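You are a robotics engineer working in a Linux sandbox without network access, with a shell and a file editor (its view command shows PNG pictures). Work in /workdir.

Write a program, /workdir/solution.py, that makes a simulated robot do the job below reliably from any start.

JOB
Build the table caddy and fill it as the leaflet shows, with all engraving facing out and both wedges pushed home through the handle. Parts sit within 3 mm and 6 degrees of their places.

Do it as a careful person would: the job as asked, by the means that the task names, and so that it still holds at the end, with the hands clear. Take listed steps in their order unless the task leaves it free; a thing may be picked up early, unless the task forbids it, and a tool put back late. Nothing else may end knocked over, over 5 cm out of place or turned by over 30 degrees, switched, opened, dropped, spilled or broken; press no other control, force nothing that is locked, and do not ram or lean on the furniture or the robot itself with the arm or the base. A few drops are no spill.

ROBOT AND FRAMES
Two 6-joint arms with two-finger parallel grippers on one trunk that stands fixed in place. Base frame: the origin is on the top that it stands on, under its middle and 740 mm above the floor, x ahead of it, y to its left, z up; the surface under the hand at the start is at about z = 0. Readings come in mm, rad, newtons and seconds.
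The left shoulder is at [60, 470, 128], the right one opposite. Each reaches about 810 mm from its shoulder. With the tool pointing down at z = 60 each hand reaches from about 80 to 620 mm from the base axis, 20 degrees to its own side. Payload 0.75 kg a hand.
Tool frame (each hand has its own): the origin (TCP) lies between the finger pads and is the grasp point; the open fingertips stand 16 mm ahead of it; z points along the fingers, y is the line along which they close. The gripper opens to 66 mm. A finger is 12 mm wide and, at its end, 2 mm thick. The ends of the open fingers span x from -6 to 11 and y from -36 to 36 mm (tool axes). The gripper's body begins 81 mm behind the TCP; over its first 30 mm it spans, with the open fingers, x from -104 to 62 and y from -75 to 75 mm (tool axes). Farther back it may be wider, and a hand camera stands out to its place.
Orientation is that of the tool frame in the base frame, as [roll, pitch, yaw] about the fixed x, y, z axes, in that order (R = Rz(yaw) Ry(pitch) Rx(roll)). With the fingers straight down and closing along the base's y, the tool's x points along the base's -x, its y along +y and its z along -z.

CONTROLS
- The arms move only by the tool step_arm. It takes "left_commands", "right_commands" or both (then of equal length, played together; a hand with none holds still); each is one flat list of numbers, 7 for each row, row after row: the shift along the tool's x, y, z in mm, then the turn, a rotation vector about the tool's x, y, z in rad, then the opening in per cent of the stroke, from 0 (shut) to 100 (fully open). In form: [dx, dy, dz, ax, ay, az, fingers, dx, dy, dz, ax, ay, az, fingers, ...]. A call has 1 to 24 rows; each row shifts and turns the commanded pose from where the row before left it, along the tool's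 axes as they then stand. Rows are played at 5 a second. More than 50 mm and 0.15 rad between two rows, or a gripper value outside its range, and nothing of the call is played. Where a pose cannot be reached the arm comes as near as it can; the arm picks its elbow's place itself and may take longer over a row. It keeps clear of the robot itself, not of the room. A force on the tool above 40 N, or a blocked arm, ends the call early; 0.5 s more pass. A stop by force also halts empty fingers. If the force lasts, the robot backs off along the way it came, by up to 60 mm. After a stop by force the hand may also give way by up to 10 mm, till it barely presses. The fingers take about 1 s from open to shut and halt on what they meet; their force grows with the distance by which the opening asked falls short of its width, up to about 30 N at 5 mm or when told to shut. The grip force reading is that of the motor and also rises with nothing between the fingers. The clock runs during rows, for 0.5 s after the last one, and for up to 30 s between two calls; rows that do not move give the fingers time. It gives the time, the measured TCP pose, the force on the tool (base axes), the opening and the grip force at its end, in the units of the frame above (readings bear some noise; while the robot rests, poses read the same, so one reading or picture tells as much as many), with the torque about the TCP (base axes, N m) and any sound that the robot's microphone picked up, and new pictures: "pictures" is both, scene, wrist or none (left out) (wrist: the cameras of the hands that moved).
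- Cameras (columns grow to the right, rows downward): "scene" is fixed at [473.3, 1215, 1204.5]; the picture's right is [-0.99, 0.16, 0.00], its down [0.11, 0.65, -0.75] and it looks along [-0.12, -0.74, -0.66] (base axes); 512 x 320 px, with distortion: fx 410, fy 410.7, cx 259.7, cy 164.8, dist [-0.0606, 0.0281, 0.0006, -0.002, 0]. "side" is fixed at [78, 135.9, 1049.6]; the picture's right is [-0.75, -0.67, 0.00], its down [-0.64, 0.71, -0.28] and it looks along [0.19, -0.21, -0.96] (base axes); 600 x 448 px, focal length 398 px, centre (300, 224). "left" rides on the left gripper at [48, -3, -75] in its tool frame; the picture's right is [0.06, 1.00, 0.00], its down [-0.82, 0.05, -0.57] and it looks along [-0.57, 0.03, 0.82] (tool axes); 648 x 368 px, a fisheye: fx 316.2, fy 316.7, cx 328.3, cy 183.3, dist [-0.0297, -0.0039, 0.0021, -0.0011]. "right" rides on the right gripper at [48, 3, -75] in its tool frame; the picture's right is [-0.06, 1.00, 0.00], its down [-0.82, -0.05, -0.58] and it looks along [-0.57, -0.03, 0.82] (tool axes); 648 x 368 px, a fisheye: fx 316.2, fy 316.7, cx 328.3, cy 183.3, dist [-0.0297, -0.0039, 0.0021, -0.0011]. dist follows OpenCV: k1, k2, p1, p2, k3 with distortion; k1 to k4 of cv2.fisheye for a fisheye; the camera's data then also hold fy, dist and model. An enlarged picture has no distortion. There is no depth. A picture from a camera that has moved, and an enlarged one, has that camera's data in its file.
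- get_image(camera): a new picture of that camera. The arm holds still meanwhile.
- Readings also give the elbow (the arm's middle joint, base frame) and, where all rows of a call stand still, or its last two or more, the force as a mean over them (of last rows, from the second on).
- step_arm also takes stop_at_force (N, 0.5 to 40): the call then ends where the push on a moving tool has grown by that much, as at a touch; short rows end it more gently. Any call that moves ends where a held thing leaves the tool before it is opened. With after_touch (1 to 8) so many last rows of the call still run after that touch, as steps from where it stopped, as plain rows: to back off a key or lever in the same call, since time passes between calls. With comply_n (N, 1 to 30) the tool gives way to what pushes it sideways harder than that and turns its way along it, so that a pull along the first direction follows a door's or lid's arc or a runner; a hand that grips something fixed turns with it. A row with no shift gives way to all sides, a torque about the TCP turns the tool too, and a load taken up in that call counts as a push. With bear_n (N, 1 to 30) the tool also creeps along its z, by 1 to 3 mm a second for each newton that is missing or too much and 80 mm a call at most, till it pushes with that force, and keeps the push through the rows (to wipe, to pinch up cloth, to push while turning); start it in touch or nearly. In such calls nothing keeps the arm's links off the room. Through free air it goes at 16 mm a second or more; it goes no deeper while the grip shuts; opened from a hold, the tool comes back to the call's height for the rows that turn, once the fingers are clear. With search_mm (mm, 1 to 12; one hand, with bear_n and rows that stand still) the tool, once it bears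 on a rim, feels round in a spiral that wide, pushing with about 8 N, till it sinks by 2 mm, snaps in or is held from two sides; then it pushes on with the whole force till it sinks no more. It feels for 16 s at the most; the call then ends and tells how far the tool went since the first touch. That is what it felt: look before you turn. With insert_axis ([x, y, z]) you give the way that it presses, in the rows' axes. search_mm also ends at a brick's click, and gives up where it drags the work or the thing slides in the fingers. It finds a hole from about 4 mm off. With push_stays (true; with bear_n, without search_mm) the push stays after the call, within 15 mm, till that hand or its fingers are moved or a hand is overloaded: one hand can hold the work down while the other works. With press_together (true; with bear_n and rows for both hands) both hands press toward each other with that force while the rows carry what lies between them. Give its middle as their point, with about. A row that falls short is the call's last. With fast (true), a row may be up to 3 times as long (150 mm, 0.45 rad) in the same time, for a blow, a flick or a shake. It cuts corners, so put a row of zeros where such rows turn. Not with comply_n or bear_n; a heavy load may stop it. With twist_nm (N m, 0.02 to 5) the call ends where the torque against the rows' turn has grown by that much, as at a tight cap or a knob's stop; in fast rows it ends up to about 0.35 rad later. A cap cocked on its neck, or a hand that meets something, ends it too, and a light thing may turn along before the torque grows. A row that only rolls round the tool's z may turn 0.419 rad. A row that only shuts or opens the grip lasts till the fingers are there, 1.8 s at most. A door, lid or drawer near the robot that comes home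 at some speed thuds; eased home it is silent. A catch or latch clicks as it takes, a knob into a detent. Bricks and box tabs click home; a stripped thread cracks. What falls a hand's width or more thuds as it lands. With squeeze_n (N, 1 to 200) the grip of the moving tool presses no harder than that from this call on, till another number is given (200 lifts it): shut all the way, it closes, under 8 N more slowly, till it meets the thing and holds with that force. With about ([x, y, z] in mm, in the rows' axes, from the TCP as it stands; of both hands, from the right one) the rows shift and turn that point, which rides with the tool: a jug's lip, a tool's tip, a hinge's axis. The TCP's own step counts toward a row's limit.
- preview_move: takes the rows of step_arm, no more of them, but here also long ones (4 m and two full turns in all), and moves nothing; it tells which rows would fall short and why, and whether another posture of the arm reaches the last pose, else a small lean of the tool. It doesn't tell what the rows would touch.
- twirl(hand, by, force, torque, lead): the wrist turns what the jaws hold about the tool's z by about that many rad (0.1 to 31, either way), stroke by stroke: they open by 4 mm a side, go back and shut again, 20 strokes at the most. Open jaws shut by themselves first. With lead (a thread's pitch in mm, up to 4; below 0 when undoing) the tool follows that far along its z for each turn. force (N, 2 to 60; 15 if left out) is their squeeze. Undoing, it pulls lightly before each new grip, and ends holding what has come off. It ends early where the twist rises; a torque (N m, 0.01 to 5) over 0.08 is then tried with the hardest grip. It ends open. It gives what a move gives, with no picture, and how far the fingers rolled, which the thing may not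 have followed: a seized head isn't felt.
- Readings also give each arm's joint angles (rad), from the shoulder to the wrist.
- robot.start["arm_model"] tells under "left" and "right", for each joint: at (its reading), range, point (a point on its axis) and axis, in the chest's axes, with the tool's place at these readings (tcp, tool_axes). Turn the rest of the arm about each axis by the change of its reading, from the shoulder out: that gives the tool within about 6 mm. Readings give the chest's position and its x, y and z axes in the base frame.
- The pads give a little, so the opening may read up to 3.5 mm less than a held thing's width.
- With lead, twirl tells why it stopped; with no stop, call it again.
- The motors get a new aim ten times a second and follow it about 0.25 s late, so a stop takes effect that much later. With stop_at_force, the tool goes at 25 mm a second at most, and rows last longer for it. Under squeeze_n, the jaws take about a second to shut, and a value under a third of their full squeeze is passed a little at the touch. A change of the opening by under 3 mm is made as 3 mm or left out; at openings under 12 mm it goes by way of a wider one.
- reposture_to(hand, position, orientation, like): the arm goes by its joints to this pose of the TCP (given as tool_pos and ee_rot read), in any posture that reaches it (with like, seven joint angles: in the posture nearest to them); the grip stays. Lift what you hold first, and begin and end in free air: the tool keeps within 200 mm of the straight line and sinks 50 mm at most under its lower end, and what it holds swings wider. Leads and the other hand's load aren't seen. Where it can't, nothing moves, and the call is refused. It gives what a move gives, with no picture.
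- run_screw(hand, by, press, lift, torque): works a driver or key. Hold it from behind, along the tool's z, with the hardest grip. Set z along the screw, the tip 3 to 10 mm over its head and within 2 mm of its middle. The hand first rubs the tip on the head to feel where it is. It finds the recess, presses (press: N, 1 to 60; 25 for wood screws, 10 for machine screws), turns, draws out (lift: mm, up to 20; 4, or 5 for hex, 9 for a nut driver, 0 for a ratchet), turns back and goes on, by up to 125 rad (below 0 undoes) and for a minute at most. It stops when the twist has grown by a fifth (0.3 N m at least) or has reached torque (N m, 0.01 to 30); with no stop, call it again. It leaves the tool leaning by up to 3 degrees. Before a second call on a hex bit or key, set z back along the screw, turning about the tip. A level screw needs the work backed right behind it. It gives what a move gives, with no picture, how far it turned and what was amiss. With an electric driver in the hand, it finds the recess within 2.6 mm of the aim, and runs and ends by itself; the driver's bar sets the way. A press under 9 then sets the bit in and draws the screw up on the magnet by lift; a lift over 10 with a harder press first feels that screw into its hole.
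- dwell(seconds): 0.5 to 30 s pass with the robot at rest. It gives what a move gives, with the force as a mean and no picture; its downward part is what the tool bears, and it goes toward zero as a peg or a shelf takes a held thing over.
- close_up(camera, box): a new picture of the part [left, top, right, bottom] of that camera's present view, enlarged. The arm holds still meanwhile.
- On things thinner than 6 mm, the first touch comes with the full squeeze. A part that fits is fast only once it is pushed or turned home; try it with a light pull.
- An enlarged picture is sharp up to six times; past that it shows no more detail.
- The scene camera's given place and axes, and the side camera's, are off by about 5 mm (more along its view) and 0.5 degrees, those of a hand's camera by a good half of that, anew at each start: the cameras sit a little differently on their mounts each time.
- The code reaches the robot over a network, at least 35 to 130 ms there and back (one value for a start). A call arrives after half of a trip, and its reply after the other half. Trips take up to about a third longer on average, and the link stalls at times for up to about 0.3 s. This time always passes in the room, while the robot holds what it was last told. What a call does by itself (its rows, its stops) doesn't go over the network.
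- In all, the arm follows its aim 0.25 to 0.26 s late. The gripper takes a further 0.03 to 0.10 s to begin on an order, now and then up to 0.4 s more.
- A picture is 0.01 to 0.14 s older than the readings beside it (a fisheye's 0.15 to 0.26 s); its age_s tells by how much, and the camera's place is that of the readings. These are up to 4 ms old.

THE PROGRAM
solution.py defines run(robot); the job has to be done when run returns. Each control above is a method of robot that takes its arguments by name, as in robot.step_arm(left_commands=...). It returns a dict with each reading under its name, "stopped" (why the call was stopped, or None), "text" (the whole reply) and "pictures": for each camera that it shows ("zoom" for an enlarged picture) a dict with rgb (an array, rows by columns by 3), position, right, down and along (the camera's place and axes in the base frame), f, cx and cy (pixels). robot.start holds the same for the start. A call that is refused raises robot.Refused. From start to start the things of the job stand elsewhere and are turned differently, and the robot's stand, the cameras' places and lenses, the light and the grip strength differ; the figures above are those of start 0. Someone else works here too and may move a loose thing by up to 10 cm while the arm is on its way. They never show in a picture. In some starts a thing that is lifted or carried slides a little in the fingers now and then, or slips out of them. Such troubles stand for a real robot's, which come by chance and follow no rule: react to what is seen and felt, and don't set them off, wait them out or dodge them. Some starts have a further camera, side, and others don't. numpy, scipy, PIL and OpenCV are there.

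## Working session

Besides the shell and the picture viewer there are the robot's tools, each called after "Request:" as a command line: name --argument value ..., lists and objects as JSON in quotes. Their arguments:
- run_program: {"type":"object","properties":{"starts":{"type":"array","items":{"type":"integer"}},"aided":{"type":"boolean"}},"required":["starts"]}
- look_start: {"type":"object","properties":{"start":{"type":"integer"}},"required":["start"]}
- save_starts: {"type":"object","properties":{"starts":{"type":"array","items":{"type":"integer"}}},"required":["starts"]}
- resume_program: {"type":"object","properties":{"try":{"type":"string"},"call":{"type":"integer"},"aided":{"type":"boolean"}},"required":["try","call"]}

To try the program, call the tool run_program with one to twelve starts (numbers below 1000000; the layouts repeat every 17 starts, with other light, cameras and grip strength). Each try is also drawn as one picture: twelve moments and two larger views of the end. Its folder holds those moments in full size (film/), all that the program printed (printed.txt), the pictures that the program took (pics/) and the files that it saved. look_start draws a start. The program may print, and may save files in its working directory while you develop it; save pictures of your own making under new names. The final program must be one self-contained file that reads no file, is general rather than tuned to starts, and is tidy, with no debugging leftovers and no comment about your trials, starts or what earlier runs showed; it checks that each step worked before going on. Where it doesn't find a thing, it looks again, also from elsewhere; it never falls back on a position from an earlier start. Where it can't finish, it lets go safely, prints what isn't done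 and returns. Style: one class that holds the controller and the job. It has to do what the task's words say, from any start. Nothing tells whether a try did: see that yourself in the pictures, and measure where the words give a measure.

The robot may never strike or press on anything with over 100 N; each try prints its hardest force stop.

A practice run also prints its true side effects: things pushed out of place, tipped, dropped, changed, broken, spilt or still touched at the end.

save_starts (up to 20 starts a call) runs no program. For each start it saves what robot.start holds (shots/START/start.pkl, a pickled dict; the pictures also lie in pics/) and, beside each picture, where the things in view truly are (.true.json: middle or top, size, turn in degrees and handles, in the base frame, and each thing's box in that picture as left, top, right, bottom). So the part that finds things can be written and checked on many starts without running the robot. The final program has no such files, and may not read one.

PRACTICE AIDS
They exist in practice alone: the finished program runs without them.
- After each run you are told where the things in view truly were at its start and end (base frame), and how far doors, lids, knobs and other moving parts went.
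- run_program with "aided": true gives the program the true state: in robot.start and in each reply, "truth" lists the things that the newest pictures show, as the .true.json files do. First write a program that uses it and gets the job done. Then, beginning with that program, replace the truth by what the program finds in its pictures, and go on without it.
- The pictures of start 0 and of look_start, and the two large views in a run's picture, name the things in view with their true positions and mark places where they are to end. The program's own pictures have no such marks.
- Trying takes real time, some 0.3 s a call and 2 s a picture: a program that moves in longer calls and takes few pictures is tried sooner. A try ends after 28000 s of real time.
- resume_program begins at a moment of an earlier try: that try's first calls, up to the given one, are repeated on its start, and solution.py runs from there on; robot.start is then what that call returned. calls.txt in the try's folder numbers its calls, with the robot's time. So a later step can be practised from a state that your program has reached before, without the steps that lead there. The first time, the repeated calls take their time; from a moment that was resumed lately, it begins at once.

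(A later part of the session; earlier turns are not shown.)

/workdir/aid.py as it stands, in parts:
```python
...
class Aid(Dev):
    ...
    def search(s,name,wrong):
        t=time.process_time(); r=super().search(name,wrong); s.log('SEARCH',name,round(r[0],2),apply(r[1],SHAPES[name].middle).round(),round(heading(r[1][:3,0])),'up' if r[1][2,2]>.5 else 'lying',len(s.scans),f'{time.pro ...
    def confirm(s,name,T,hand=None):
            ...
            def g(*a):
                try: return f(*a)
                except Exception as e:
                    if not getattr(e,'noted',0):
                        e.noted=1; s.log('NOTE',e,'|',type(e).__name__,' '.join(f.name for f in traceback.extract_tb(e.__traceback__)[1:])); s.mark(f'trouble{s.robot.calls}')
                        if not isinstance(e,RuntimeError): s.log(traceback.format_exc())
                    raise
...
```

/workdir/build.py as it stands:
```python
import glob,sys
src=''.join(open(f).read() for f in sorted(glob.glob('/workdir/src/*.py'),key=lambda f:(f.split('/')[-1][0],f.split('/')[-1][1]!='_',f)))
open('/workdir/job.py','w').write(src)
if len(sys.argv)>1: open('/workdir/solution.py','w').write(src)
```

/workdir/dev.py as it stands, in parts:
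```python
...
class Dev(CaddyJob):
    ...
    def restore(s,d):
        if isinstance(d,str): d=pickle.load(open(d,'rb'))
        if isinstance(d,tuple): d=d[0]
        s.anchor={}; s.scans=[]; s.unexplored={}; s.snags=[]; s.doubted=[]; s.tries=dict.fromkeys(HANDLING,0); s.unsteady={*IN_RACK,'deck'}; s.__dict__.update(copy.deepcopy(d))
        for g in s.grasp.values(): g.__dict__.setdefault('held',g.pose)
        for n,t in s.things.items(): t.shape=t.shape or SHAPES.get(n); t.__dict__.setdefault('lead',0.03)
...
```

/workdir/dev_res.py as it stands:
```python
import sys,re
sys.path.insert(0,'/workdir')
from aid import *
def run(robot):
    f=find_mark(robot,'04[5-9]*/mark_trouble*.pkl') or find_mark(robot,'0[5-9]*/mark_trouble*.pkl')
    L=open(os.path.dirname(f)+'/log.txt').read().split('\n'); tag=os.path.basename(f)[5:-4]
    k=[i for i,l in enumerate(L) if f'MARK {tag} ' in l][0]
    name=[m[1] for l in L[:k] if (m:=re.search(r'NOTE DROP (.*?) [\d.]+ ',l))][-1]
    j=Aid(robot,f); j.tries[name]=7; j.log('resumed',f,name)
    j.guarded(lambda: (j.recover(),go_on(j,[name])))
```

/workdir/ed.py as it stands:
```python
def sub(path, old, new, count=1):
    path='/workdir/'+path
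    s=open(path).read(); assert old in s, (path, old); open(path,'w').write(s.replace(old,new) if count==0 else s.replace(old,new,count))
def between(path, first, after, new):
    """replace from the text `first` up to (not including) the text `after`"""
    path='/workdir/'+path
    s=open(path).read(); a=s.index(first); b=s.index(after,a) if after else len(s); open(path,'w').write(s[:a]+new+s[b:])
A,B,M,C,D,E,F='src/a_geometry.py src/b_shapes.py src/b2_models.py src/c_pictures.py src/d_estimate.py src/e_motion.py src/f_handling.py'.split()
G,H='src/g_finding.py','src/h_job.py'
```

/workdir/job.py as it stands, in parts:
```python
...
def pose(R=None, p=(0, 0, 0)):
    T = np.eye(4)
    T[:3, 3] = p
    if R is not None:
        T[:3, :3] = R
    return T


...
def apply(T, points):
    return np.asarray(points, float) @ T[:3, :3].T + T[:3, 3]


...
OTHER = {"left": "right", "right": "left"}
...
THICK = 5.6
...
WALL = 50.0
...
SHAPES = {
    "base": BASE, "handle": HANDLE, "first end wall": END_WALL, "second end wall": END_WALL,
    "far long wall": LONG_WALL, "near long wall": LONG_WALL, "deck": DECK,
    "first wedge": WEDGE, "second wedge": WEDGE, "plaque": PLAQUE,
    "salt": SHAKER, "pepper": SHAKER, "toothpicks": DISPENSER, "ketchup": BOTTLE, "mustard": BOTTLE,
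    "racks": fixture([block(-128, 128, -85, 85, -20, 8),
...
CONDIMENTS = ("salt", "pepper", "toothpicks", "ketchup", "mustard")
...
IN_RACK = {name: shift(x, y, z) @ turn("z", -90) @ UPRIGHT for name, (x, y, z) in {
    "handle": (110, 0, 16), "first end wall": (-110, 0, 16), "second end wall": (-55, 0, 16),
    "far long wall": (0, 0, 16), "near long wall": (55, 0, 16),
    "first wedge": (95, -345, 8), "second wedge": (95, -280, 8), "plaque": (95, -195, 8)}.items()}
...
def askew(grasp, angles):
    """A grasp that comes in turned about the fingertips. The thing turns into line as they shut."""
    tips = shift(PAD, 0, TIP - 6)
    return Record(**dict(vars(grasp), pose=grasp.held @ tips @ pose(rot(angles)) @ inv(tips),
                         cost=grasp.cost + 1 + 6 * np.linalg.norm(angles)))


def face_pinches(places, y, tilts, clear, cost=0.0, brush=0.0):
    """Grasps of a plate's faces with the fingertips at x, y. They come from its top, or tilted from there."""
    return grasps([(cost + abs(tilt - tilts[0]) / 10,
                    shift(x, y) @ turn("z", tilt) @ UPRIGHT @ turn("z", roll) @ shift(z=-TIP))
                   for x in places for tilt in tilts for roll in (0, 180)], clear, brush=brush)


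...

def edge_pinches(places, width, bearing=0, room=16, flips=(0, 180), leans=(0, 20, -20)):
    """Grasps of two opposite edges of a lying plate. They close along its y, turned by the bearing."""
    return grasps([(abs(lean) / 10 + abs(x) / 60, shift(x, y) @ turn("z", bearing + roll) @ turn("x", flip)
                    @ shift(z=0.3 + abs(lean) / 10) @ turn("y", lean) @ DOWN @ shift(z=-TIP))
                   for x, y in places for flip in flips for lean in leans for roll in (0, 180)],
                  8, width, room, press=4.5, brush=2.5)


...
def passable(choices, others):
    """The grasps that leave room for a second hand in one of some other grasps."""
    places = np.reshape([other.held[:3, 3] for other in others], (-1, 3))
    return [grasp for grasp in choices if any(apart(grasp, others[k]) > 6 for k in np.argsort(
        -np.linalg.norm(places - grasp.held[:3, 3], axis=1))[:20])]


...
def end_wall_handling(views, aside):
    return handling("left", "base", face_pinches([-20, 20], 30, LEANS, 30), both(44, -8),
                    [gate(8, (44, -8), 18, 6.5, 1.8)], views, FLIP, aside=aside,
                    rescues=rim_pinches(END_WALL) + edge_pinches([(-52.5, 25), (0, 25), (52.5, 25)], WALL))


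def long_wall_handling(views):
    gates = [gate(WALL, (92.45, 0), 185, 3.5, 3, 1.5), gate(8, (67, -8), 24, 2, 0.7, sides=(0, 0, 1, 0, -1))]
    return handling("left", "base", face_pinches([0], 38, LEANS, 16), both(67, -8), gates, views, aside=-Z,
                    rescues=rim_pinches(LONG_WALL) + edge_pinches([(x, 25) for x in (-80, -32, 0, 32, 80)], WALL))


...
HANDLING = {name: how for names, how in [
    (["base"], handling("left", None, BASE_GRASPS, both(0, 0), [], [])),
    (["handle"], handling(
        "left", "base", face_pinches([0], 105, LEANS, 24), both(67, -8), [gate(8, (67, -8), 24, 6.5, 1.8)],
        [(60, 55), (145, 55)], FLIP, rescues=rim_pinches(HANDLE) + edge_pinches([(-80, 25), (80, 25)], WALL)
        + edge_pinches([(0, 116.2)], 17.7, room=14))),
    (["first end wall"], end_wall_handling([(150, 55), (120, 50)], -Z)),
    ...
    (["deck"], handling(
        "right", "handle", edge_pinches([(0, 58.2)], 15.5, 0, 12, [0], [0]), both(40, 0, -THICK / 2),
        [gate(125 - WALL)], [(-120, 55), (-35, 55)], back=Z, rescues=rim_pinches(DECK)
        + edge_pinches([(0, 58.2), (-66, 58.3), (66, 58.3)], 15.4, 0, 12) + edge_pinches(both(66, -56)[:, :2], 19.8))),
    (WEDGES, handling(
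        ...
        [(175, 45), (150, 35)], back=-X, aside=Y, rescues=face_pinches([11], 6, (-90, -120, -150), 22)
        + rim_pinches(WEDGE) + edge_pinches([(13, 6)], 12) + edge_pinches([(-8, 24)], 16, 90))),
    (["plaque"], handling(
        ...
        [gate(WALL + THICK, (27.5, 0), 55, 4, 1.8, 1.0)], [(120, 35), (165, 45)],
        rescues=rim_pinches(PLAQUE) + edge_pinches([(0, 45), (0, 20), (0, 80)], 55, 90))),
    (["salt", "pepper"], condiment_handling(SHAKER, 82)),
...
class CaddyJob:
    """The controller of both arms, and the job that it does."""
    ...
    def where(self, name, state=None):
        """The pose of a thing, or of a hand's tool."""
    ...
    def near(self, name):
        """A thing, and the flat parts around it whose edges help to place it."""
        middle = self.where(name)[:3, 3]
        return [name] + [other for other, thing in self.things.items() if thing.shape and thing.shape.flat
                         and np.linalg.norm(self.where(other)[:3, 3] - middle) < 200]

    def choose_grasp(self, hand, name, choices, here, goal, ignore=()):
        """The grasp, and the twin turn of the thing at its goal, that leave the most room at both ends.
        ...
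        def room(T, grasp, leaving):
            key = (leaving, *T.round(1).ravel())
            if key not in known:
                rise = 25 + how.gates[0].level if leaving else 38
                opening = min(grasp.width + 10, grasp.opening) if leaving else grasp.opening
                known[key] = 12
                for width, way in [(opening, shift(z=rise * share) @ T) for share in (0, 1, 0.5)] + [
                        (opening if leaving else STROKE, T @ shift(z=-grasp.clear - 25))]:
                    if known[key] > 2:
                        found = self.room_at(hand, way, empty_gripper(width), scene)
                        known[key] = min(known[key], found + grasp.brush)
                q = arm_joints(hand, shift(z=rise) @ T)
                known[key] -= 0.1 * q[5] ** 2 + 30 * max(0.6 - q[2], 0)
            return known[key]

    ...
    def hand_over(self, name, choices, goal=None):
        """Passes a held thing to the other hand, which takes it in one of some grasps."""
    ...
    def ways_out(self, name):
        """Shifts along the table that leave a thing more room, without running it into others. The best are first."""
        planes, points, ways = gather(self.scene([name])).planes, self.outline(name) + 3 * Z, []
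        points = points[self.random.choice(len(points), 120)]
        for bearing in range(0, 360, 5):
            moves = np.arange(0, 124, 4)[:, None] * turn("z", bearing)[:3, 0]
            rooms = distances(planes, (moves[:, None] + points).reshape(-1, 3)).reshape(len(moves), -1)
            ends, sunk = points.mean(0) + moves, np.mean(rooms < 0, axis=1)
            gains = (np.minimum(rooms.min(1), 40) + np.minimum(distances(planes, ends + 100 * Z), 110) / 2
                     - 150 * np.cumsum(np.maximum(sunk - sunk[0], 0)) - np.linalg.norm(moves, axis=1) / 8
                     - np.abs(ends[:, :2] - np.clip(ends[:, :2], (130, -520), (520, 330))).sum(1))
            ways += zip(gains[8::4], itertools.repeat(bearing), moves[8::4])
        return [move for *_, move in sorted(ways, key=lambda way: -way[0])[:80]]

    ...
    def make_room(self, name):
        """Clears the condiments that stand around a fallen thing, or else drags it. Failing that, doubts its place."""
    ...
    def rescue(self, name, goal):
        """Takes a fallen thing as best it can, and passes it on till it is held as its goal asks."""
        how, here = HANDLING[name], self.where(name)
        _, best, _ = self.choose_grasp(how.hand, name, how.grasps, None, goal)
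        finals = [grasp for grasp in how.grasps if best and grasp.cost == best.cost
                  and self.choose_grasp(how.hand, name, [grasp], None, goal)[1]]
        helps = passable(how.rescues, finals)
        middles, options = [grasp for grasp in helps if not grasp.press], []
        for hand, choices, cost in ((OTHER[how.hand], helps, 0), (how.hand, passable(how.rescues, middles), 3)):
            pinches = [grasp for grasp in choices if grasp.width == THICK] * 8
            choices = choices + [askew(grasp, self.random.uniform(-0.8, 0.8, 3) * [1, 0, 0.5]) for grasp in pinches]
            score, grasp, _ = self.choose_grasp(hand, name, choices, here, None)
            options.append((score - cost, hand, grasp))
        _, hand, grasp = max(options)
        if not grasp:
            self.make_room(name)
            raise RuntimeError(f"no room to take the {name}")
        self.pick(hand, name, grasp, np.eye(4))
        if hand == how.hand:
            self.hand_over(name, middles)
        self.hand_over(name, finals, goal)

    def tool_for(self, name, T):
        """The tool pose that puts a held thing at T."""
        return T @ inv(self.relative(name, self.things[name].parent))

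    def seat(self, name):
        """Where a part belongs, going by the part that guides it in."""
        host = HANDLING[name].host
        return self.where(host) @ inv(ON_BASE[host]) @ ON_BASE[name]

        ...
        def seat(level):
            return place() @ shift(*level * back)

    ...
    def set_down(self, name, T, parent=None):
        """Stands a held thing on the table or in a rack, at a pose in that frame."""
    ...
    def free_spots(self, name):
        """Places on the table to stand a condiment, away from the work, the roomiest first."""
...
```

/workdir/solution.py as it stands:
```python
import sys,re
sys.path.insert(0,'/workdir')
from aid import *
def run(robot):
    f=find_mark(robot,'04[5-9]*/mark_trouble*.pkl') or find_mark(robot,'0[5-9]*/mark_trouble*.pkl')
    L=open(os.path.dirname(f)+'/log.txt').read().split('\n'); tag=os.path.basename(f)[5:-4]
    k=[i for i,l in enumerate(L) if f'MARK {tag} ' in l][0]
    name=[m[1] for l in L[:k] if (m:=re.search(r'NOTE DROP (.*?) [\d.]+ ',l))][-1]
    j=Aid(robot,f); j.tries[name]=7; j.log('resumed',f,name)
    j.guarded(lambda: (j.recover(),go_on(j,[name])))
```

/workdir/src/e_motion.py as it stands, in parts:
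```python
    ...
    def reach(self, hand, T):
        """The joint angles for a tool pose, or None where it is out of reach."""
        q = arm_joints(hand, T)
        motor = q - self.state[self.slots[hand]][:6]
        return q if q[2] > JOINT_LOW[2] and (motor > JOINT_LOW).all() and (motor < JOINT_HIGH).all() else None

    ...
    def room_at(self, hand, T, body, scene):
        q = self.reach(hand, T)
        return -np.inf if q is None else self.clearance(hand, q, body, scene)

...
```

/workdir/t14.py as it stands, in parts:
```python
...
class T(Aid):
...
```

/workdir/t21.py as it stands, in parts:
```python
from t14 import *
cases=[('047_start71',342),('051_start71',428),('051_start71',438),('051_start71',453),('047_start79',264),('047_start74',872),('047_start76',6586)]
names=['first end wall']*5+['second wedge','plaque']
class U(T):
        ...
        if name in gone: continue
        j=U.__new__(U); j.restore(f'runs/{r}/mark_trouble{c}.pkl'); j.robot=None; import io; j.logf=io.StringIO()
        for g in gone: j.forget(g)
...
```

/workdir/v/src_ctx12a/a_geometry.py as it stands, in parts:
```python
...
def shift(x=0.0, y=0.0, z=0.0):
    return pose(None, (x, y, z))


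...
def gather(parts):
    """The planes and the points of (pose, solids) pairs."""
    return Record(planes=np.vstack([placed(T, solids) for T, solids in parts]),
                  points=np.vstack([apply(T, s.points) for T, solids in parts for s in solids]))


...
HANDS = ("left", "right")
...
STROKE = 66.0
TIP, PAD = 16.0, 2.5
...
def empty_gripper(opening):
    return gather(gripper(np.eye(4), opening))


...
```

```bash
cd /workdir && cat > t22.py <<'EOF'
from t14 import *
import io
cases=[('047_start71',342),('051_start71',438),('051_start71',453),('047_start79',264),('047_start74',872),('047_start76',6586)]
names=['first end wall']*4+['second wedge','plaque']
LE=(0,15,-15,30,-30,45,-45)
for (r,c),name in zip(cases,names):
  for room in (16,9):
    j=T.__new__(T); j.restore(f'runs/{r}/mark_trouble{c}.pkl'); j.robot=None; j.logf=io.StringIO()
    if 'wall' in name: G=edge_pinches([(x,25) for x in (-54,-20,-10,0,10,20,54)],WALL,room=room,leans=LE)
    elif 'wedge' in name: G=edge_pinches([(13,6),(8,6)],12,room=room,leans=LE)+edge_pinches([(-8,24),(-8,18)],16,90,room=room,leans=LE)
    else: G=edge_pinches([(0,y) for y in range(8,105,12)],55,90,room=min(room,11),leans=LE)
    here=j.where(name); out=[]
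    for hand in HANDS:
        n=[g for g in G if CaddyJob.choose_grasp(j,hand,name,[g],here,None)[1]]
        out.append((hand,len(n),[(apply(g.pose,[PAD,0,TIP]).round()[:2].tolist(),round(np.degrees(np.arccos(abs(g.pose[2,2]))))) for g in n[:4]]))
    print(r,c,name,room,out)
EOF
python3 t22.py
```

```text
047_start71 342 first end wall 16 [('left', 2, [([-54.0, 25.0], 15), ([-54.0, 25.0], 15)]), ('right', 2, [([-54.0, 25.0], 15), ([-54.0, 25.0], 15)])]
047_start71 342 first end wall 9 [('left', 2, [([-54.0, 25.0], 15), ([-54.0, 25.0], 15)]), ('right', 3, [([-54.0, 25.0], 15), ([-54.0, 25.0], 15), ([54.0, 25.0], 15)])]
051_start71 438 first end wall 16 [('left', 0, []), ('right', 0, [])]
051_start71 438 first end wall 9 [('left', 0, []), ('right', 0, [])]
051_start71 453 first end wall 16 [('left', 0, []), ('right', 0, [])]
051_start71 453 first end wall 9 [('left', 0, []), ('right', 0, [])]
047_start79 264 first end wall 16 [('left', 1, [([-54.0, 25.0], 45)]), ('right', 0, [])]
047_start79 264 first end wall 9 [('left', 2, [([-54.0, 25.0], 45), ([-20.0, 25.0], 0)]), ('right', 0, [])]
047_start74 872 second wedge 16 [('left', 1, [([-8.0, 18.0], 45)]), ('right', 0, [])]
047_start74 872 second wedge 9 [('left', 2, [([13.0, 6.0], 15), ([-8.0, 18.0], 45)]), ('right', 0, [])]
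047_start76 6586 plaque 16 [('left', 1, [([-0.0, 104.0], 30)]), ('right', 0, [])]
047_start76 6586 plaque 9 [('left', 1, [([-0.0, 104.0], 30)]), ('right', 0, [])]
```

```bash
cd /workdir && grep -n "^FINGER\|^PALM" -A7 src/a_geometry.py | head -30; cat > t23.py <<'EOF'
from t14 import *
import io
LE=(0,15,-15,30,-30,45,-45)
r,c,name=sys.argv[1],sys.argv[2],sys.argv[3]
j=T.__new__(T); j.restore(f'runs/{r}/mark_trouble{c}.pkl'); j.robot=None; j.logf=io.StringIO()
G=edge_pinches([(x,25) for x in (-54,-20,0,20,54)],WALL,room=10,leans=LE)
here=j.where(name); rows=[]
parts={n:gather([(j.where(n),t.shape.solids)]) for n,t in j.things.items() if t.shape and n!=name}; parts['table']=gather(TABLE); parts['stand']=gather(STAND)
for g in G:
    A=here@g.pose
    if A[2,2]>0: continue
    for hand in HANDS:
        res=[]
        for tag,w,way in [('at',g.opening,A),('up38',g.opening,shift(z=38)@A),('up19',g.opening,shift(z=19)@A),('back',STROKE,A@shift(z=-g.clear-25))]:
            if j.reach(hand,way) is None: res.append((-99,tag,'reach')); continue
            res+=[(round(float(j.room_at(hand,way,empty_gripper(w),s)),1),tag,n) for n,s in parts.items()]
        res.sort(); rows.append((res[0][0],hand,apply(A,[PAD,0,TIP]).round(),A[:3,2],A[:3,0],res[:3]))
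for r in sorted(rows,key=lambda r:-r[0])[:14]: print(*r)
EOF
python3 t23.py 051_start71 438 'first end wall'; echo; python3 t23.py 051_start71 453 'first end wall'
```

```text
187:FINGER = solid([*corners(-3.5, 8.5, 0, 2, TIP, TIP), *corners(-26, 32, 5, 29, -40, -58)], 4.0)
188:PALM = [block(-22, 27, -75, 75, -96, -76), block(-20, 25, -48, 48, -76, -56),
189-        block(-108, -55, -27, 27, -137, -86), block(42, 64, -13, 13, -98, -76),
190-        block(-60, 27, -35, 35, -205, -96, step=20)]
191-UPPER_ARM = [block(-35, 80, -45, 45, 60, 335, step=40)]
192-LOWER_ARM = [block(-32, 32, -38, 38, -30, FOREARM + 25, step=25)]
193-
194-
195-def arm_frames(hand, q):
-2.7 left [363.  48.  11.] [ 0.13 -0.29 -0.95] [-0.22 -0.94  0.26] [(-2.7, 'up19', 'plaque'), (-2.6, 'at', 'far long wall'), (-2.5, 'at', 'plaque')]
-3.0 left [363.  48.  11.] [ 0.13 -0.29 -0.95] [ 0.22  0.94 -0.26] [(-3.0, 'at', 'far long wall'), (-0.8, 'up19', 'far long wall'), (-0.1, 'at', 'plaque')]
-3.3 left [373. 101.  10.] [ 0.13 -0.29 -0.95] [ 0.22  0.94 -0.26] [(-3.3, 'at', 'far long wall'), (-3.3, 'at', 'racks'), (0.8, 'up19', 'racks')]
-3.4 left [367.  68.  10.] [ 0.13 -0.29 -0.95] [-0.22 -0.94  0.26] [(-3.4, 'at', 'far long wall'), (0.4, 'up19', 'far long wall'), (1.0, 'back', 'far long wall')]
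-3.4 left [367.  68.  10.] [ 0.13 -0.29 -0.95] [ 0.22  0.94 -0.26] [(-3.4, 'at', 'far long wall'), (0.4, 'up19', 'far long wall'), (1.0, 'back', 'far long wall')]
-3.8 left [363.  48.  12.] [ 0.07 -0.52 -0.85] [ 0.25  0.83 -0.49] [(-3.8, 'at', 'near long wall'), (-3.4, 'back', 'far long wall'), (-2.6, 'at', 'far long wall')]
-4.1 right [353.  -5.  12.] [ 0.25  0.46 -0.85] [0.06 0.87 0.49] [(-4.1, 'at', 'base'), (-3.1, 'at', 'handle'), (-2.6, 'up19', 'handle')]
-4.1 right [353.  -5.  12.] [ 0.25  0.46 -0.85] [-0.06 -0.87 -0.49] [(-4.1, 'at', 'base'), (-2.8, 'at', 'handle'), (-2.8, 'up19', 'handle')]
-4.2 left [373. 101.  10.] [ 0.13 -0.29 -0.95] [-0.22 -0.94  0.26] [(-4.2, 'at', 'far long wall'), (-3.3, 'at', 'racks'), (0.8, 'up19', 'racks')]
-4.4 left [373. 101.   9.] [ 0.19 -0.04 -0.98] [ 0.18  0.98 -0.  ] [(-4.4, 'at', 'far long wall'), (-2.8, 'at', 'racks'), (0.8, 'up19', 'racks')]
-4.4 left [373. 101.   9.] [ 0.19 -0.04 -0.98] [-0.18 -0.98  0.  ] [(-4.4, 'at', 'far long wall'), (-2.8, 'at', 'racks'), (0.8, 'up19', 'racks')]
-4.4 left [373. 101.  10.] [ 0.23  0.22 -0.95] [0.13 0.96 0.25] [(-4.4, 'at', 'far long wall'), (-1.9, 'at', 'racks'), (1.4, 'up19', 'racks')]
-4.4 right [373. 101.  10.] [ 0.23  0.22 -0.95] [0.13 0.96 0.25] [(-4.4, 'at', 'far long wall'), (-1.9, 'at', 'racks'), (1.4, 'up19', 'racks')]
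-4.4 left [373. 101.  10.] [ 0.23  0.22 -0.95] [-0.13 -0.96 -0.25] [(-4.4, 'at', 'far long wall'), (-1.9, 'at', 'racks'), (1.4, 'up19', 'racks')]

-3.6 left [367.  70.  11.] [ 0.13 -0.29 -0.95] [-0.22 -0.94  0.26] [(-3.6, 'at', 'far long wall'), (0.9, 'up19', 'far long wall'), (1.5, 'back', 'far long wall')]
-3.6 left [367.  70.  11.] [ 0.13 -0.29 -0.95] [ 0.22  0.94 -0.26] [(-3.6, 'at', 'far long wall'), (0.9, 'up19', 'far long wall'), (1.5, 'back', 'far long wall')]
-4.3 left [367.  70.   9.] [ 0.18 -0.04 -0.98] [ 0.18  0.98 -0.  ] [(-4.3, 'at', 'far long wall'), (1.9, 'up19', 'far long wall'), (2.1, 'back', 'far long wall')]
-4.3 left [367.  70.   9.] [ 0.18 -0.04 -0.98] [-0.18 -0.98  0.  ] [(-4.3, 'at', 'far long wall'), (-0.9, 'at', 'plaque'), (-0.9, 'up19', 'plaque')]
-4.5 right [353.  -3.  12.] [ 0.25  0.46 -0.85] [-0.07 -0.87 -0.49] [(-4.5, 'up19', 'handle'), (-4.3, 'at', 'handle'), (-4.0, 'at', 'base')]
-4.7 right [347. -36.  12.] [ 0.25  0.46 -0.85] [0.07 0.87 0.49] [(-4.7, 'at', 'base'), (3.3, 'at', 'table'), (5.9, 'at', 'racks')]
-4.7 right [347. -36.  12.] [ 0.25  0.46 -0.85] [-0.07 -0.87 -0.49] [(-4.7, 'at', 'base'), (3.3, 'at', 'table'), (5.9, 'at', 'racks')]
-4.8 left [367.  70.  12.] [ 0.07 -0.52 -0.85] [ 0.25  0.83 -0.49] [(-4.8, 'at', 'near long wall'), (-4.3, 'at', 'far long wall'), (0.5, 'back', 'far long wall')]
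-5.0 left [361.  37.  12.] [ 0.07 -0.52 -0.85] [ 0.25  0.83 -0.49] [(-5.0, 'back', 'far long wall'), (-4.8, 'at', 'near long wall'), (-4.8, 'at', 'racks')]
-5.0 right [353.  -3.  12.] [ 0.25  0.46 -0.85] [0.07 0.87 0.49] [(-5.0, 'up19', 'handle'), (-4.8, 'at', 'handle'), (-4.0, 'at', 'base')]
-5.0 right [347. -36.  11.] [ 0.22  0.22 -0.95] [0.13 0.96 0.25] [(-5.0, 'at', 'base'), (2.0, 'up19', 'plaque'), (2.3, 'at', 'plaque')]
-5.0 right [347. -36.  11.] [ 0.22  0.22 -0.95] [-0.13 -0.96 -0.25] [(-5.0, 'at', 'base'), (3.2, 'at', 'table'), (4.1, 'up38', 'plaque')]
-6.8 left [348. -36.   9.] [ 0.18 -0.04 -0.98] [ 0.18  0.98 -0.  ] [(-6.8, 'at', 'plaque'), (-4.7, 'at', 'base'), (-3.6, 'at', 'handle')]
-6.8 right [348. -36.   9.] [ 0.18 -0.04 -0.98] [ 0.18  0.98 -0.  ] [(-6.8, 'at', 'plaque'), (-4.7, 'at', 'base'), (-3.6, 'at', 'handle')]
```

```bash
cd /workdir && python3 - <<'EOF'
from ed import *
sub(M,'def edge_pinches(places, width, bearing=0, room=16, flips=(0, 180), leans=(0, 20, -20)):','def edge_pinches(places, width, bearing=0, flips=(0, 180), leans=(0, 15, -15, 30, -30, 45, -45)):')
sub(M,'8, width, room, press=4.5, brush=2.5)','8, width, 12, press=4.5, brush=2.5)')
sub(M,'edge_pinches([(-52.5, 25), (0, 25), (52.5, 25)], WALL))','edge_pinches([(x, 25) for x in (-53, -18, 0, 18, 53)], WALL))')
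sub(M,'edge_pinches([(x, 25) for x in (-80, -32, 0, 32, 80)], WALL))','edge_pinches([(x, 25) for x in (-80, -34, -17, 0, 17, 34, 80)], WALL))')
sub(M,'edge_pinches([(0, 116.2)], 17.7, room=14))),','edge_pinches([(0, 116.2)], 17.7))),')
sub(M,'edge_pinches([(0, 58.2)], 15.5, 0, 12, [0], [0])','edge_pinches([(0, 58.2)], 15.5, 0, [0], [0])')
sub(M,'(66, 58.3)], 15.4, 0, 12)','(66, 58.3)], 15.4)')
sub(M,'edge_pinches([(-8, 24)], 16, 90))),','edge_pinches([(-8, 20), (-8, 26)], 16, 90))),')
sub(M,'edge_pinches([(0, 45), (0, 20), (0, 80)], 55, 90))),','edge_pinches([(0, y) for y in range(8, 105, 16)], 55, 90))),')
sub(M,'''def face_pinches(''','''def bolder(grasp):
    """A grasp in which the fingers may nudge what is near."""
    return Record(**dict(vars(grasp), brush=grasp.brush + 4, cost=grasp.cost + 8))


def face_pinches(''')
sub(F,'''            choices = choices + [askew(grasp, self.random.uniform(-0.8, 0.8, 3) * [1, 0, 0.5]) for grasp in pinches]
''','''            choices = choices + [bolder(grasp) for grasp in choices if self.tries[name] % 2] + [
                askew(grasp, self.random.uniform(-0.8, 0.8, 3) * [1, 0, 0.5]) for grasp in pinches]
''')
sub(F,'''            ways += zip(gains[8::4], itertools.repeat(bearing), moves[8::4])
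        return [move for *_, move in sorted(ways, key=lambda way: -way[0])[:80]]''','''            ways += [(gain, move) for gain, move in zip(gains[8::4], moves[8::4]) if gain > gains[0] - 15]
        return [move for _, move in sorted(ways, key=lambda way: -way[0])[:80]]''')
EOF
python3 build.py; cat > t21.py <<'EOF'
from t14 import *
import io
cases=[('047_start71',342),('051_start71',438),('051_start71',453),('047_start79',264),('047_start74',872),('047_start76',6586),('047_start71',1978),('044_start43',1450),('047_start76',2222)]
names=['first end wall']*4+['second wedge','plaque','mustard','pepper','toothpicks']
class U(T):
    def put_aside(s,n): raise RuntimeError('ASIDE '+n)
    def pick(s,hand,name,g,twin):
        A=s.where(name)@g.pose; raise RuntimeError(f'grasp {hand} w {g.width} brush {g.brush} cost {g.cost:.1f} at {apply(A,[PAD,0,TIP]).round()} z {A[:3,2]}')
for (r,c),name in zip(cases,names):
    for tries in (0,1):
        j=U.__new__(U); j.restore(f'runs/{r}/mark_trouble{c}.pkl'); j.robot=None; j.logf=io.StringIO(); j.tries[name]=tries; p=apply(j.where(name),SHAPES[name].middle).round(); t=time.process_time()
        try: j.rescue(name,j.free_spots(name)[0] if name in CONDIMENTS else j.seat(name))
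        except RuntimeError as e: print(r,c,name,p,tries,e,[l[6:110] for l in j.logf.getvalue().split('\n') if 'DRAG' in l],f'{time.process_time()-t:.1f}s')
EOF
python3 t21.py
```

```text
047_start71 342 first end wall [362.  31.  16.] 0 grasp right w 50.0 brush 2.5 cost 2.4 at [363.  84.  17.] z [ 0.39  0.25 -0.89] [] 3.1s
047_start71 342 first end wall [362.  31.  16.] 1 grasp right w 50.0 brush 2.5 cost 2.4 at [363.  84.  17.] z [ 0.39  0.25 -0.89] [] 3.0s
051_start71 438 first end wall [363.  48.   9.] 0 no room to take the first end wall ['DRAG first end wall False [363.  48.   9.] -> [363.  48.   9.] 2.1s'] 5.8s
051_start71 438 first end wall [363.  48.   9.] 1 no room to take the first end wall ['DRAG first end wall False [363.  48.   9.] -> [363.  48.   9.] 1.9s'] 5.7s
051_start71 453 first end wall [357.  17.   9.] 0 no room to take the first end wall ['DRAG first end wall True [357.  17.   9.] -> [347. -94.   9.] 2.2s'] 6.1s
051_start71 453 first end wall [357.  17.   9.] 1 no room to take the first end wall ['DRAG first end wall True [357.  17.   9.] -> [347. -94.   9.] 2.2s'] 6.3s
047_start79 264 first end wall [382.  58.  26.] 0 grasp left w 50.0 brush 2.5 cost 5.4 at [331.  74.  21.] z [ 0.79 -0.22 -0.56] [] 2.9s
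047_start79 264 first end wall [382.  58.  26.] 1 grasp left w 50.0 brush 2.5 cost 5.4 at [331.  74.  21.] z [ 0.79 -0.22 -0.56] [] 2.9s
047_start74 872 second wedge [351.  63.   2.] 0 grasp left w 12 brush 2.5 cost 1.7 at [365.  63.   4.] z [-0.19  0.2  -0.96] [] 1.3s
047_start74 872 second wedge [351.  63.   2.] 1 grasp left w 12 brush 2.5 cost 1.7 at [365.  63.   4.] z [-0.19  0.2  -0.96] [] 1.4s
047_start76 6586 plaque [341.  38.   2.] 0 grasp left w 55 brush 2.5 cost 3.0 at [316.  78.   5.] z [ 0.26 -0.42 -0.87] [] 3.5s
047_start76 6586 plaque [341.  38.   2.] 1 grasp left w 55 brush 2.5 cost 3.0 at [316.  78.   5.] z [ 0.26 -0.42 -0.87] [] 3.6s
047_start71 1978 mustard [91. 47. 21.] 0 no room to take the mustard [' DRAG mustard False [91. 47. 21.] -> [91. 47. 21.] 1.3s'] 9.5s
047_start71 1978 mustard [91. 47. 21.] 1 no room to take the mustard [' DRAG mustard False [91. 47. 21.] -> [91. 47. 21.] 1.1s'] 7.0s
044_start43 1450 pepper [29. 62. 17.] 0 no room to take the pepper [' DRAG pepper False [29. 62. 17.] -> [29. 62. 17.] 1.4s'] 7.3s
044_start43 1450 pepper [29. 62. 17.] 1 no room to take the pepper [' DRAG pepper False [29. 62. 17.] -> [29. 62. 17.] 1.5s'] 8.1s
047_start76 2222 toothpicks [ 457. -222.   11.] 0 ASIDE ketchup [] 8.0s
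047_start76 2222 toothpicks [ 457. -222.   11.] 1 ASIDE ketchup [] 8.0s
```

```bash
cd /workdir && python3 - <<'EOF'
from ed import *
between(F,'    def rescue(','    def tool_for','''    def rescue(self, name, goal):
        """Takes a fallen thing as best it can, and passes it on till it is held as its goal asks."""
        how, here = HANDLING[name], self.where(name)

        def option(hand, choices, cost):
            pinches = [grasp for grasp in choices if grasp.width == THICK] * 8
            choices = choices + [bolder(grasp) for grasp in choices if self.tries[name] % 2] + [
                askew(grasp, self.random.uniform(-0.8, 0.8, 3) * [1, 0, 0.5]) for grasp in pinches]
            score, grasp, _ = self.choose_grasp(hand, name, choices, here, None)
            return score - cost, hand, grasp

        _, best, _ = self.choose_grasp(how.hand, name, how.grasps, None, goal)
        finals = [grasp for grasp in how.grasps if best and grasp.cost == best.cost
                  and self.choose_grasp(how.hand, name, [grasp], None, goal)[1]]
        helps = passable(how.rescues, finals)
        middles = [grasp for grasp in helps if not grasp.press]
        _, hand, grasp = max(option(OTHER[how.hand], helps, 0), option(how.hand, passable(how.rescues, middles), 3))
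        if grasp:
            self.pick(hand, name, grasp, np.eye(4))
            if hand == how.hand:
                self.hand_over(name, middles)
            return self.hand_over(name, finals, goal)
        _, hand, grasp = max(option(hand, how.rescues, 0) for hand in HANDS)
        if grasp:
            self.pick(hand, name, grasp, np.eye(4))
        else:
            self.make_room(name)
        raise RuntimeError(f"the {name} has no room for a good grasp")

''')
between(H,'''        if name in CONDIMENTS:
            spots = [spot @ spin''','''        if name in IN_RACK and any(''','''        if name in CONDIMENTS:
            spots = [spot @ spin for spot in self.free_spots(name) for spin in HANDLING[name].twins]
            rooms = [min(self.room_at(hand, self.tool_for(name, shift(z=20) @ T), body, scene), 15) for T in spots]
            if max(rooms) > 10:
                return self.set_down(name, spots[np.argmax(rooms)])
''')
EOF
python3 build.py; python3 t21.py
```

```text
047_start71 342 first end wall [362.  31.  16.] 0 grasp right w 50.0 brush 2.5 cost 2.4 at [363.  84.  17.] z [ 0.39  0.25 -0.89] [] 2.9s
047_start71 342 first end wall [362.  31.  16.] 1 grasp right w 50.0 brush 2.5 cost 2.4 at [363.  84.  17.] z [ 0.39  0.25 -0.89] [] 2.8s
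051_start71 438 first end wall [363.  48.   9.] 0 the first end wall has no room for a good grasp ['DRAG first end wall False [363.  48.   9.] -> [363.  48.   9.] 1.9s'] 8.2s
051_start71 438 first end wall [363.  48.   9.] 1 the first end wall has no room for a good grasp ['DRAG first end wall False [363.  48.   9.] -> [363.  48.   9.] 1.9s'] 8.4s
051_start71 453 first end wall [357.  17.   9.] 0 the first end wall has no room for a good grasp ['DRAG first end wall True [357.  17.   9.] -> [354.  49.   9.] 2.0s'] 8.8s
051_start71 453 first end wall [357.  17.   9.] 1 the first end wall has no room for a good grasp ['DRAG first end wall True [357.  17.   9.] -> [354.  49.   9.] 2.0s'] 9.1s
047_start79 264 first end wall [382.  58.  26.] 0 grasp left w 50.0 brush 2.5 cost 5.4 at [331.  74.  21.] z [ 0.79 -0.22 -0.56] [] 2.6s
047_start79 264 first end wall [382.  58.  26.] 1 grasp left w 50.0 brush 2.5 cost 5.4 at [331.  74.  21.] z [ 0.79 -0.22 -0.56] [] 2.6s
047_start74 872 second wedge [351.  63.   2.] 0 grasp left w 12 brush 2.5 cost 1.7 at [365.  63.   4.] z [-0.19  0.2  -0.96] [] 1.2s
047_start74 872 second wedge [351.  63.   2.] 1 grasp left w 12 brush 2.5 cost 1.7 at [365.  63.   4.] z [-0.19  0.2  -0.96] [] 1.3s
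047_start76 6586 plaque [341.  38.   2.] 0 grasp left w 55 brush 2.5 cost 3.0 at [316.  78.   5.] z [ 0.26 -0.42 -0.87] [] 3.0s
047_start76 6586 plaque [341.  38.   2.] 1 grasp left w 55 brush 2.5 cost 3.0 at [316.  78.   5.] z [ 0.26 -0.42 -0.87] [] 3.3s
047_start71 1978 mustard [91. 47. 21.] 0 the mustard has no room for a good grasp [' DRAG mustard False [91. 47. 21.] -> [91. 47. 21.] 1.6s'] 13.9s
047_start71 1978 mustard [91. 47. 21.] 1 the mustard has no room for a good grasp [' DRAG mustard False [91. 47. 21.] -> [91. 47. 21.] 1.5s'] 13.8s
044_start43 1450 pepper [29. 62. 17.] 0 the pepper has no room for a good grasp [' DRAG pepper False [29. 62. 17.] -> [29. 62. 17.] 1.5s'] 12.4s
044_start43 1450 pepper [29. 62. 17.] 1 the pepper has no room for a good grasp [' DRAG pepper False [29. 62. 17.] -> [29. 62. 17.] 1.8s'] 11.7s
047_start76 2222 toothpicks [ 457. -222.   11.] 0 ASIDE ketchup [] 10.7s
047_start76 2222 toothpicks [ 457. -222.   11.] 1 ASIDE ketchup [] 10.6s
```

```bash
cd /workdir && python3 - <<'EOF'
from ed import *
sub(F,'key = (leaving, *T.round(1).ravel())','key = (leaving, grasp.brush, *T.round(1).ravel())')
EOF
python3 build.py; python3 t21.py | grep "051\|mustard\|pepper"
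```

```text
051_start71 438 first end wall [363.  48.   9.] 0 the first end wall has no room for a good grasp ['DRAG first end wall False [363.  48.   9.] -> [363.  48.   9.] 1.9s'] 8.2s
051_start71 438 first end wall [363.  48.   9.] 1 grasp left w 50.0 brush 6.5 cost 8.3 at [367.  66.   9.] z [ 0.19 -0.04 -0.98] [] 4.1s
051_start71 453 first end wall [357.  17.   9.] 0 the first end wall has no room for a good grasp ['DRAG first end wall True [357.  17.   9.] -> [354.  49.   9.] 2.0s'] 8.7s
051_start71 453 first end wall [357.  17.   9.] 1 grasp left w 50.0 brush 6.5 cost 10.4 at [367.  69.  11.] z [ 0.13 -0.29 -0.95] [] 4.2s
047_start71 1978 mustard [91. 47. 21.] 0 the mustard has no room for a good grasp [' DRAG mustard False [91. 47. 21.] -> [91. 47. 21.] 1.4s'] 12.1s
047_start71 1978 mustard [91. 47. 21.] 1 the mustard has no room for a good grasp [' DRAG mustard False [91. 47. 21.] -> [91. 47. 21.] 1.5s'] 17.2s
044_start43 1450 pepper [29. 62. 17.] 0 the pepper has no room for a good grasp [' DRAG pepper False [29. 62. 17.] -> [29. 62. 17.] 1.7s'] 12.4s
044_start43 1450 pepper [29. 62. 17.] 1 grasp left w 34 brush 6.5 cost 9.4 at [23. 61. 12.] z [-0.39 -0.51 -0.77] [] 10.1s
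```

```bash
cd /workdir && python3 - <<'EOF'
from ed import *
sub(F,'''            choices = choices + [bolder(grasp) for grasp in choices if self.tries[name] % 2] + [
                askew(grasp, self.random.uniform(-0.8, 0.8, 3) * [1, 0, 0.5]) for grasp in pinches]
            score, grasp, _ = self.choose_grasp(hand, name, choices, here, None)
''','''            skewed = [askew(grasp, self.random.uniform(-0.8, 0.8, 3) * [1, 0, 0.5]) for grasp in pinches]
            score, grasp, _ = self.choose_grasp(hand, name, [*choices, *skewed, *map(bolder, choices)], here, None)
''')
sub(M,'cost=grasp.cost + 8))','cost=grasp.cost + 12))')
EOF
python3 build.py; python3 t21.py | grep " 0 "; cp dev_res.py solution.py
```

```text
047_start71 342 first end wall [362.  31.  16.] 0 grasp right w 50.0 brush 2.5 cost 2.4 at [363.  84.  17.] z [ 0.39  0.25 -0.89] [] 3.9s
051_start71 438 first end wall [363.  48.   9.] 0 grasp left w 50.0 brush 6.5 cost 12.3 at [367.  66.   9.] z [ 0.19 -0.04 -0.98] [] 4.8s
051_start71 453 first end wall [357.  17.   9.] 0 grasp left w 50.0 brush 6.5 cost 14.4 at [367.  69.  11.] z [ 0.13 -0.29 -0.95] [] 5.7s
047_start79 264 first end wall [382.  58.  26.] 0 grasp left w 50.0 brush 2.5 cost 5.4 at [331.  74.  21.] z [ 0.79 -0.22 -0.56] [] 3.1s
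047_start74 872 second wedge [351.  63.   2.] 0 grasp left w 12 brush 2.5 cost 1.7 at [365.  63.   4.] z [-0.19  0.2  -0.96] [] 1.4s
047_start76 6586 plaque [341.  38.   2.] 0 grasp left w 55 brush 2.5 cost 3.0 at [316.  78.   5.] z [ 0.26 -0.42 -0.87] [] 3.8s
047_start71 1978 mustard [91. 47. 21.] 0 the mustard has no room for a good grasp [' DRAG mustard False [91. 47. 21.] -> [91. 47. 21.] 2.5s'] 23.8s
044_start43 1450 pepper [29. 62. 17.] 0 grasp left w 34 brush 6.5 cost 13.4 at [23. 61. 12.] z [-0.39 -0.51 -0.77] [] 12.8s
047_start76 2222 toothpicks [ 457. -222.   11.] 0 ASIDE ketchup [] 15.5s
```

Request:
resume_program --try "047_start71" --call 342 --aided true

```text
start 71: the program ran to its end; ended at 819 s after 75 calls; force stops 0; side effects: none; picture: runs/052_start71/film.png
truly, at the start (base frame, mm): caddy base middle [194.0, -79.0, 5.0], turned -29.0 degrees; caddy end wall middle [190.0, 195.0, 40.0], turned -90.0 degrees; engraved caddy wall middle [300.0, 195.0, 37.0], turned -90.0 degrees; caddy end wall middle [245.0, 195.0, 40.0], turned -90.0 degrees; engraved caddy wall middle [355.0, 195.0, 37.0], turned -90.0 degrees; caddy handle middle [410.0, 195.0, 75.0], turned -90.0 degrees; ketchup bottle middle [201.0, -594.0, 73.0], turned -132.0 degrees; mustard bottle middle [383.0, -552.0, 73.0], turned 131.0 degrees; salt shaker middle [566.0, -514.0, 44.0], turned 27.0 degrees; pepper shaker middle [414.0, -239.0, 44.0], turned 66.0 degrees; toothpick dispenser middle [531.0, -310.0, 44.0], turned -9.0 degrees; caddy deck middle [265.0, -340.0, 23.0], turned -90.0 degrees; caddy wedge middle [395.0, -87.0, 24.0], turned -90.0 degrees; caddy wedge middle [395.0, -152.0, 24.0], turned -90.0 degrees; menu plaque middle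 [395.0, 0.0, 64.0], turned -90.0 degrees; size block middle [250.0, 830.0, 71.0], turned -82.0 degrees
truly, at the end (base frame, mm): caddy base middle [215.0, 12.0, 5.0], turned -3.0 degrees; caddy end wall middle [311.0, 8.0, 34.0], turned 88.0 degrees; engraved caddy wall middle [300.0, 195.0, 37.0], turned -90.0 degrees; caddy end wall middle [245.0, 195.0, 40.0], turned -90.0 degrees; engraved caddy wall middle [355.0, 195.0, 37.0], turned -90.0 degrees; caddy handle middle [215.0, 12.0, 69.0], turned -3.0 degrees; ketchup bottle middle [201.0, -594.0, 73.0], turned -132.0 degrees; mustard bottle middle [383.0, -552.0, 73.0], turned 131.0 degrees; salt shaker middle [566.0, -514.0, 44.0], turned 27.0 degrees; pepper shaker middle [414.0, -239.0, 44.0], turned 66.0 degrees; toothpick dispenser middle [531.0, -310.0, 44.0], turned -9.0 degrees; caddy deck middle [265.0, -340.0, 23.0], turned -90.0 degrees; caddy wedge middle [395.0, -87.0, 24.0], turned -90.0 degrees; caddy wedge middle [395.0, -152.0, 24.0], turned -90.0 degrees; menu plaque middle [395.0, 0.0, 64.0], turned -90.0 degrees
```

Request:
resume_program --try "047_start79" --call 264 --aided true

```text
start 79: the program ran to its end; ended at 806 s after 125 calls; force stops 0; side effects: none; picture: runs/053_start79/film.png
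truly, at the start (base frame, mm): caddy base middle [209.0, 40.0, 5.0], turned -124.0 degrees; caddy end wall middle [190.0, 295.0, 40.0], turned -90.0 degrees; engraved caddy wall middle [300.0, 295.0, 37.0], turned -90.0 degrees; caddy end wall middle [245.0, 295.0, 40.0], turned -90.0 degrees; engraved caddy wall middle [355.0, 295.0, 37.0], turned -90.0 degrees; caddy handle middle [410.0, 295.0, 75.0], turned -90.0 degrees; ketchup bottle middle [608.0, -355.0, 73.0], turned 85.0 degrees; mustard bottle middle [375.0, -220.0, 73.0], turned -105.0 degrees; salt shaker middle [338.0, -499.0, 44.0], turned -125.0 degrees; pepper shaker middle [543.0, -396.0, 44.0], turned 22.0 degrees; toothpick dispenser middle [434.0, -397.0, 44.0], turned 73.0 degrees; caddy deck middle [265.0, -240.0, 23.0], turned -90.0 degrees; caddy wedge middle [395.0, 13.0, 24.0], turned -90.0 degrees; caddy wedge middle [395.0, -52.0, 24.0], turned -90.0 degrees; menu plaque middle [395.0, 100.0, 64.0], turned -90.0 degrees; caddy leaflet middle [540.0, 75.0, 133.0], turned -94.0 degrees
truly, at the end (base frame, mm): caddy base middle [226.0, 17.0, 5.0], turned -178.0 degrees; caddy end wall middle [322.0, 22.0, 34.0], turned -87.0 degrees; engraved caddy wall middle [300.0, 295.0, 37.0], turned -90.0 degrees; caddy end wall middle [245.0, 295.0, 40.0], turned -90.0 degrees; engraved caddy wall middle [355.0, 295.0, 37.0], turned -90.0 degrees; caddy handle middle [226.0, 17.0, 69.0], turned 2.0 degrees; ketchup bottle middle [608.0, -355.0, 73.0], turned 85.0 degrees; mustard bottle middle [375.0, -220.0, 73.0], turned -105.0 degrees; salt shaker middle [338.0, -499.0, 44.0], turned -125.0 degrees; pepper shaker middle [543.0, -396.0, 44.0], turned 22.0 degrees; toothpick dispenser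 middle [434.0, -397.0, 44.0], turned 73.0 degrees; caddy deck middle [265.0, -240.0, 23.0], turned -90.0 degrees; caddy wedge middle [395.0, 1.0, 24.0], turned -90.0 degrees; caddy wedge middle [395.0, -52.0, 24.0], turned -90.0 degrees; menu plaque middle [398.0, 123.0, 64.0], turned -90.0 degrees; caddy leaflet middle [540.0, 75.0, 133.0], turned -94.0 degrees
```

```bash
cd /workdir; for r in runs/05[23]_*; do echo == $r; grep -v " fit \|   run\|miss \|GRASP\|watch\|ORIENT\|scan \|realign\|MARK\|CHECK base" $r/log.txt | cut -c1-170; done
```

```text
== runs/052_start71
[673] resumed /workdir/runs/047_start71/mark_trouble342.pkl first end wall
[676] CHECK first end wall 30 True [361.8  31.   15.3] n [-0.4   0.01  0.92]
[686] approach right first end wall [363.  84.  17.] z [ 0.39  0.25 -0.89] y [-0.92  0.02 -0.4 ]
[708] SEIZED right first end wall opening 49.0
[710] MEET first end wall 2 [20. 30.  0.] [302.  26. 299.  46. -64. -17.] 1.2s
[723] approach left first end wall [297.  51. 306.] z [ 0.13 -0.68 -0.72] y [ 0.81  0.49 -0.32]
[739] SEIZED left first end wall opening 4.3
[754] RESCUED first end wall
[786] ENTER first end wall 8 -6.5 True [ 0.3 -0.3 -3.7 -1.6  0.3  6.2] F [4.0, -6.3, 1.4]
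[796] SINK first end wall 0 True [ 0.3 -0.1  0.2  0.  -0.1  0.5] F [-2.0, 3.7, 3.7] base [219.  12. 178.]
[808] first end wall vs place [-0.3 -0.  -0.2 -0.  -0.  -0.1]
[808] HOME first end wall
[819] cpu 20
== runs/053_start79
[552] resumed /workdir/runs/047_start79/mark_trouble264.pkl first end wall
[556] CHECK first end wall 30 True [381.6  58.4  25.6] n [ 0.19 -0.   -0.98]
[560] approach left first end wall [331.  74.  21.] z [ 0.8  -0.22 -0.56] y [0.31 0.95 0.06]
[580] SEIZED left first end wall opening 48.8
[582] MEET first end wall 47 [43.  6.  0.] [350.  50. 298. 151. -29. -78.] 1.1s
[582] NOTE no free way for the left arm | RuntimeError step rescue rescue hand_over travel
[586] NOTE no free way for the left arm | RuntimeError recover put_back travel
[590] NOTE no free way for the left arm | RuntimeError recover put_back travel
[592] STOP stopped in row 3 (left hand): the held thing left the tool; the commanded pose is now the measured one ["left joints allow a turn about the tool's z of: [4.887
[592] NOTE the left arm was stopped: stopped in row 3 (left hand): the held thing left the tool; the commanded pose is now the measured one | RuntimeError recover slide p
[626] FALLEN first end wall 0.84 [366.  74.  22.] n [ 0.22  0.01 -0.97] x [ 0.71 -0.68  0.16] 4 2.7s
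[638] CHECK first end wall 35 True [366.6  74.3  22.9] n [ 0.2   0.   -0.98]
[641] CHECK first end wall 0 True [366.6  74.3  23. ] n [ 0.19 -0.   -0.98]
[645] CHECK first end wall -35 True [366.6  74.3  23.2] n [ 0.19  0.   -0.98]
[648] approach left first end wall [353.  86.  22.] z [ 0.37 -0.18 -0.91] y [0.67 0.73 0.13]
[664] SEIZED left first end wall opening 48.8
[666] MEET first end wall 51 [-43.  26.   0.] [286.  50. 229. 140.  40.  17.] 1.1s
[680] approach right first end wall [268.  24. 263.] z [ 0.73  0.25 -0.64] y [0.27 0.75 0.6 ]
[698] SEIZED right first end wall opening 4.4
[708] MEET first end wall 3 [20. 30.  0.] [236.  64. 296.  96.  34.  84.] 1.2s
[723] approach left first end wall [242. 100. 285.] z [-0.19 -0.72 -0.66] y [ 0.98 -0.17 -0.1 ]
[742] SEIZED left first end wall opening 4.4
[752] RESCUED first end wall
[774] ENTER first end wall 8 -6.5 True [-0.2 -0.4 -3.   0.   0.1  6.3] F [0.0, 2.7, 1.4]
[779] SINK first end wall 0 True [-0.4  0.7 -0.2 -0.5  0.7 -0.4] F [-2.3, 6.0, 4.5] base [ 227.   15. -178.]
[792] first end wall vs place [-0.8 -0.5  0.3 -0.1  0.1 -0.1]
[792] HOME first end wall
[806] cpu 36
```

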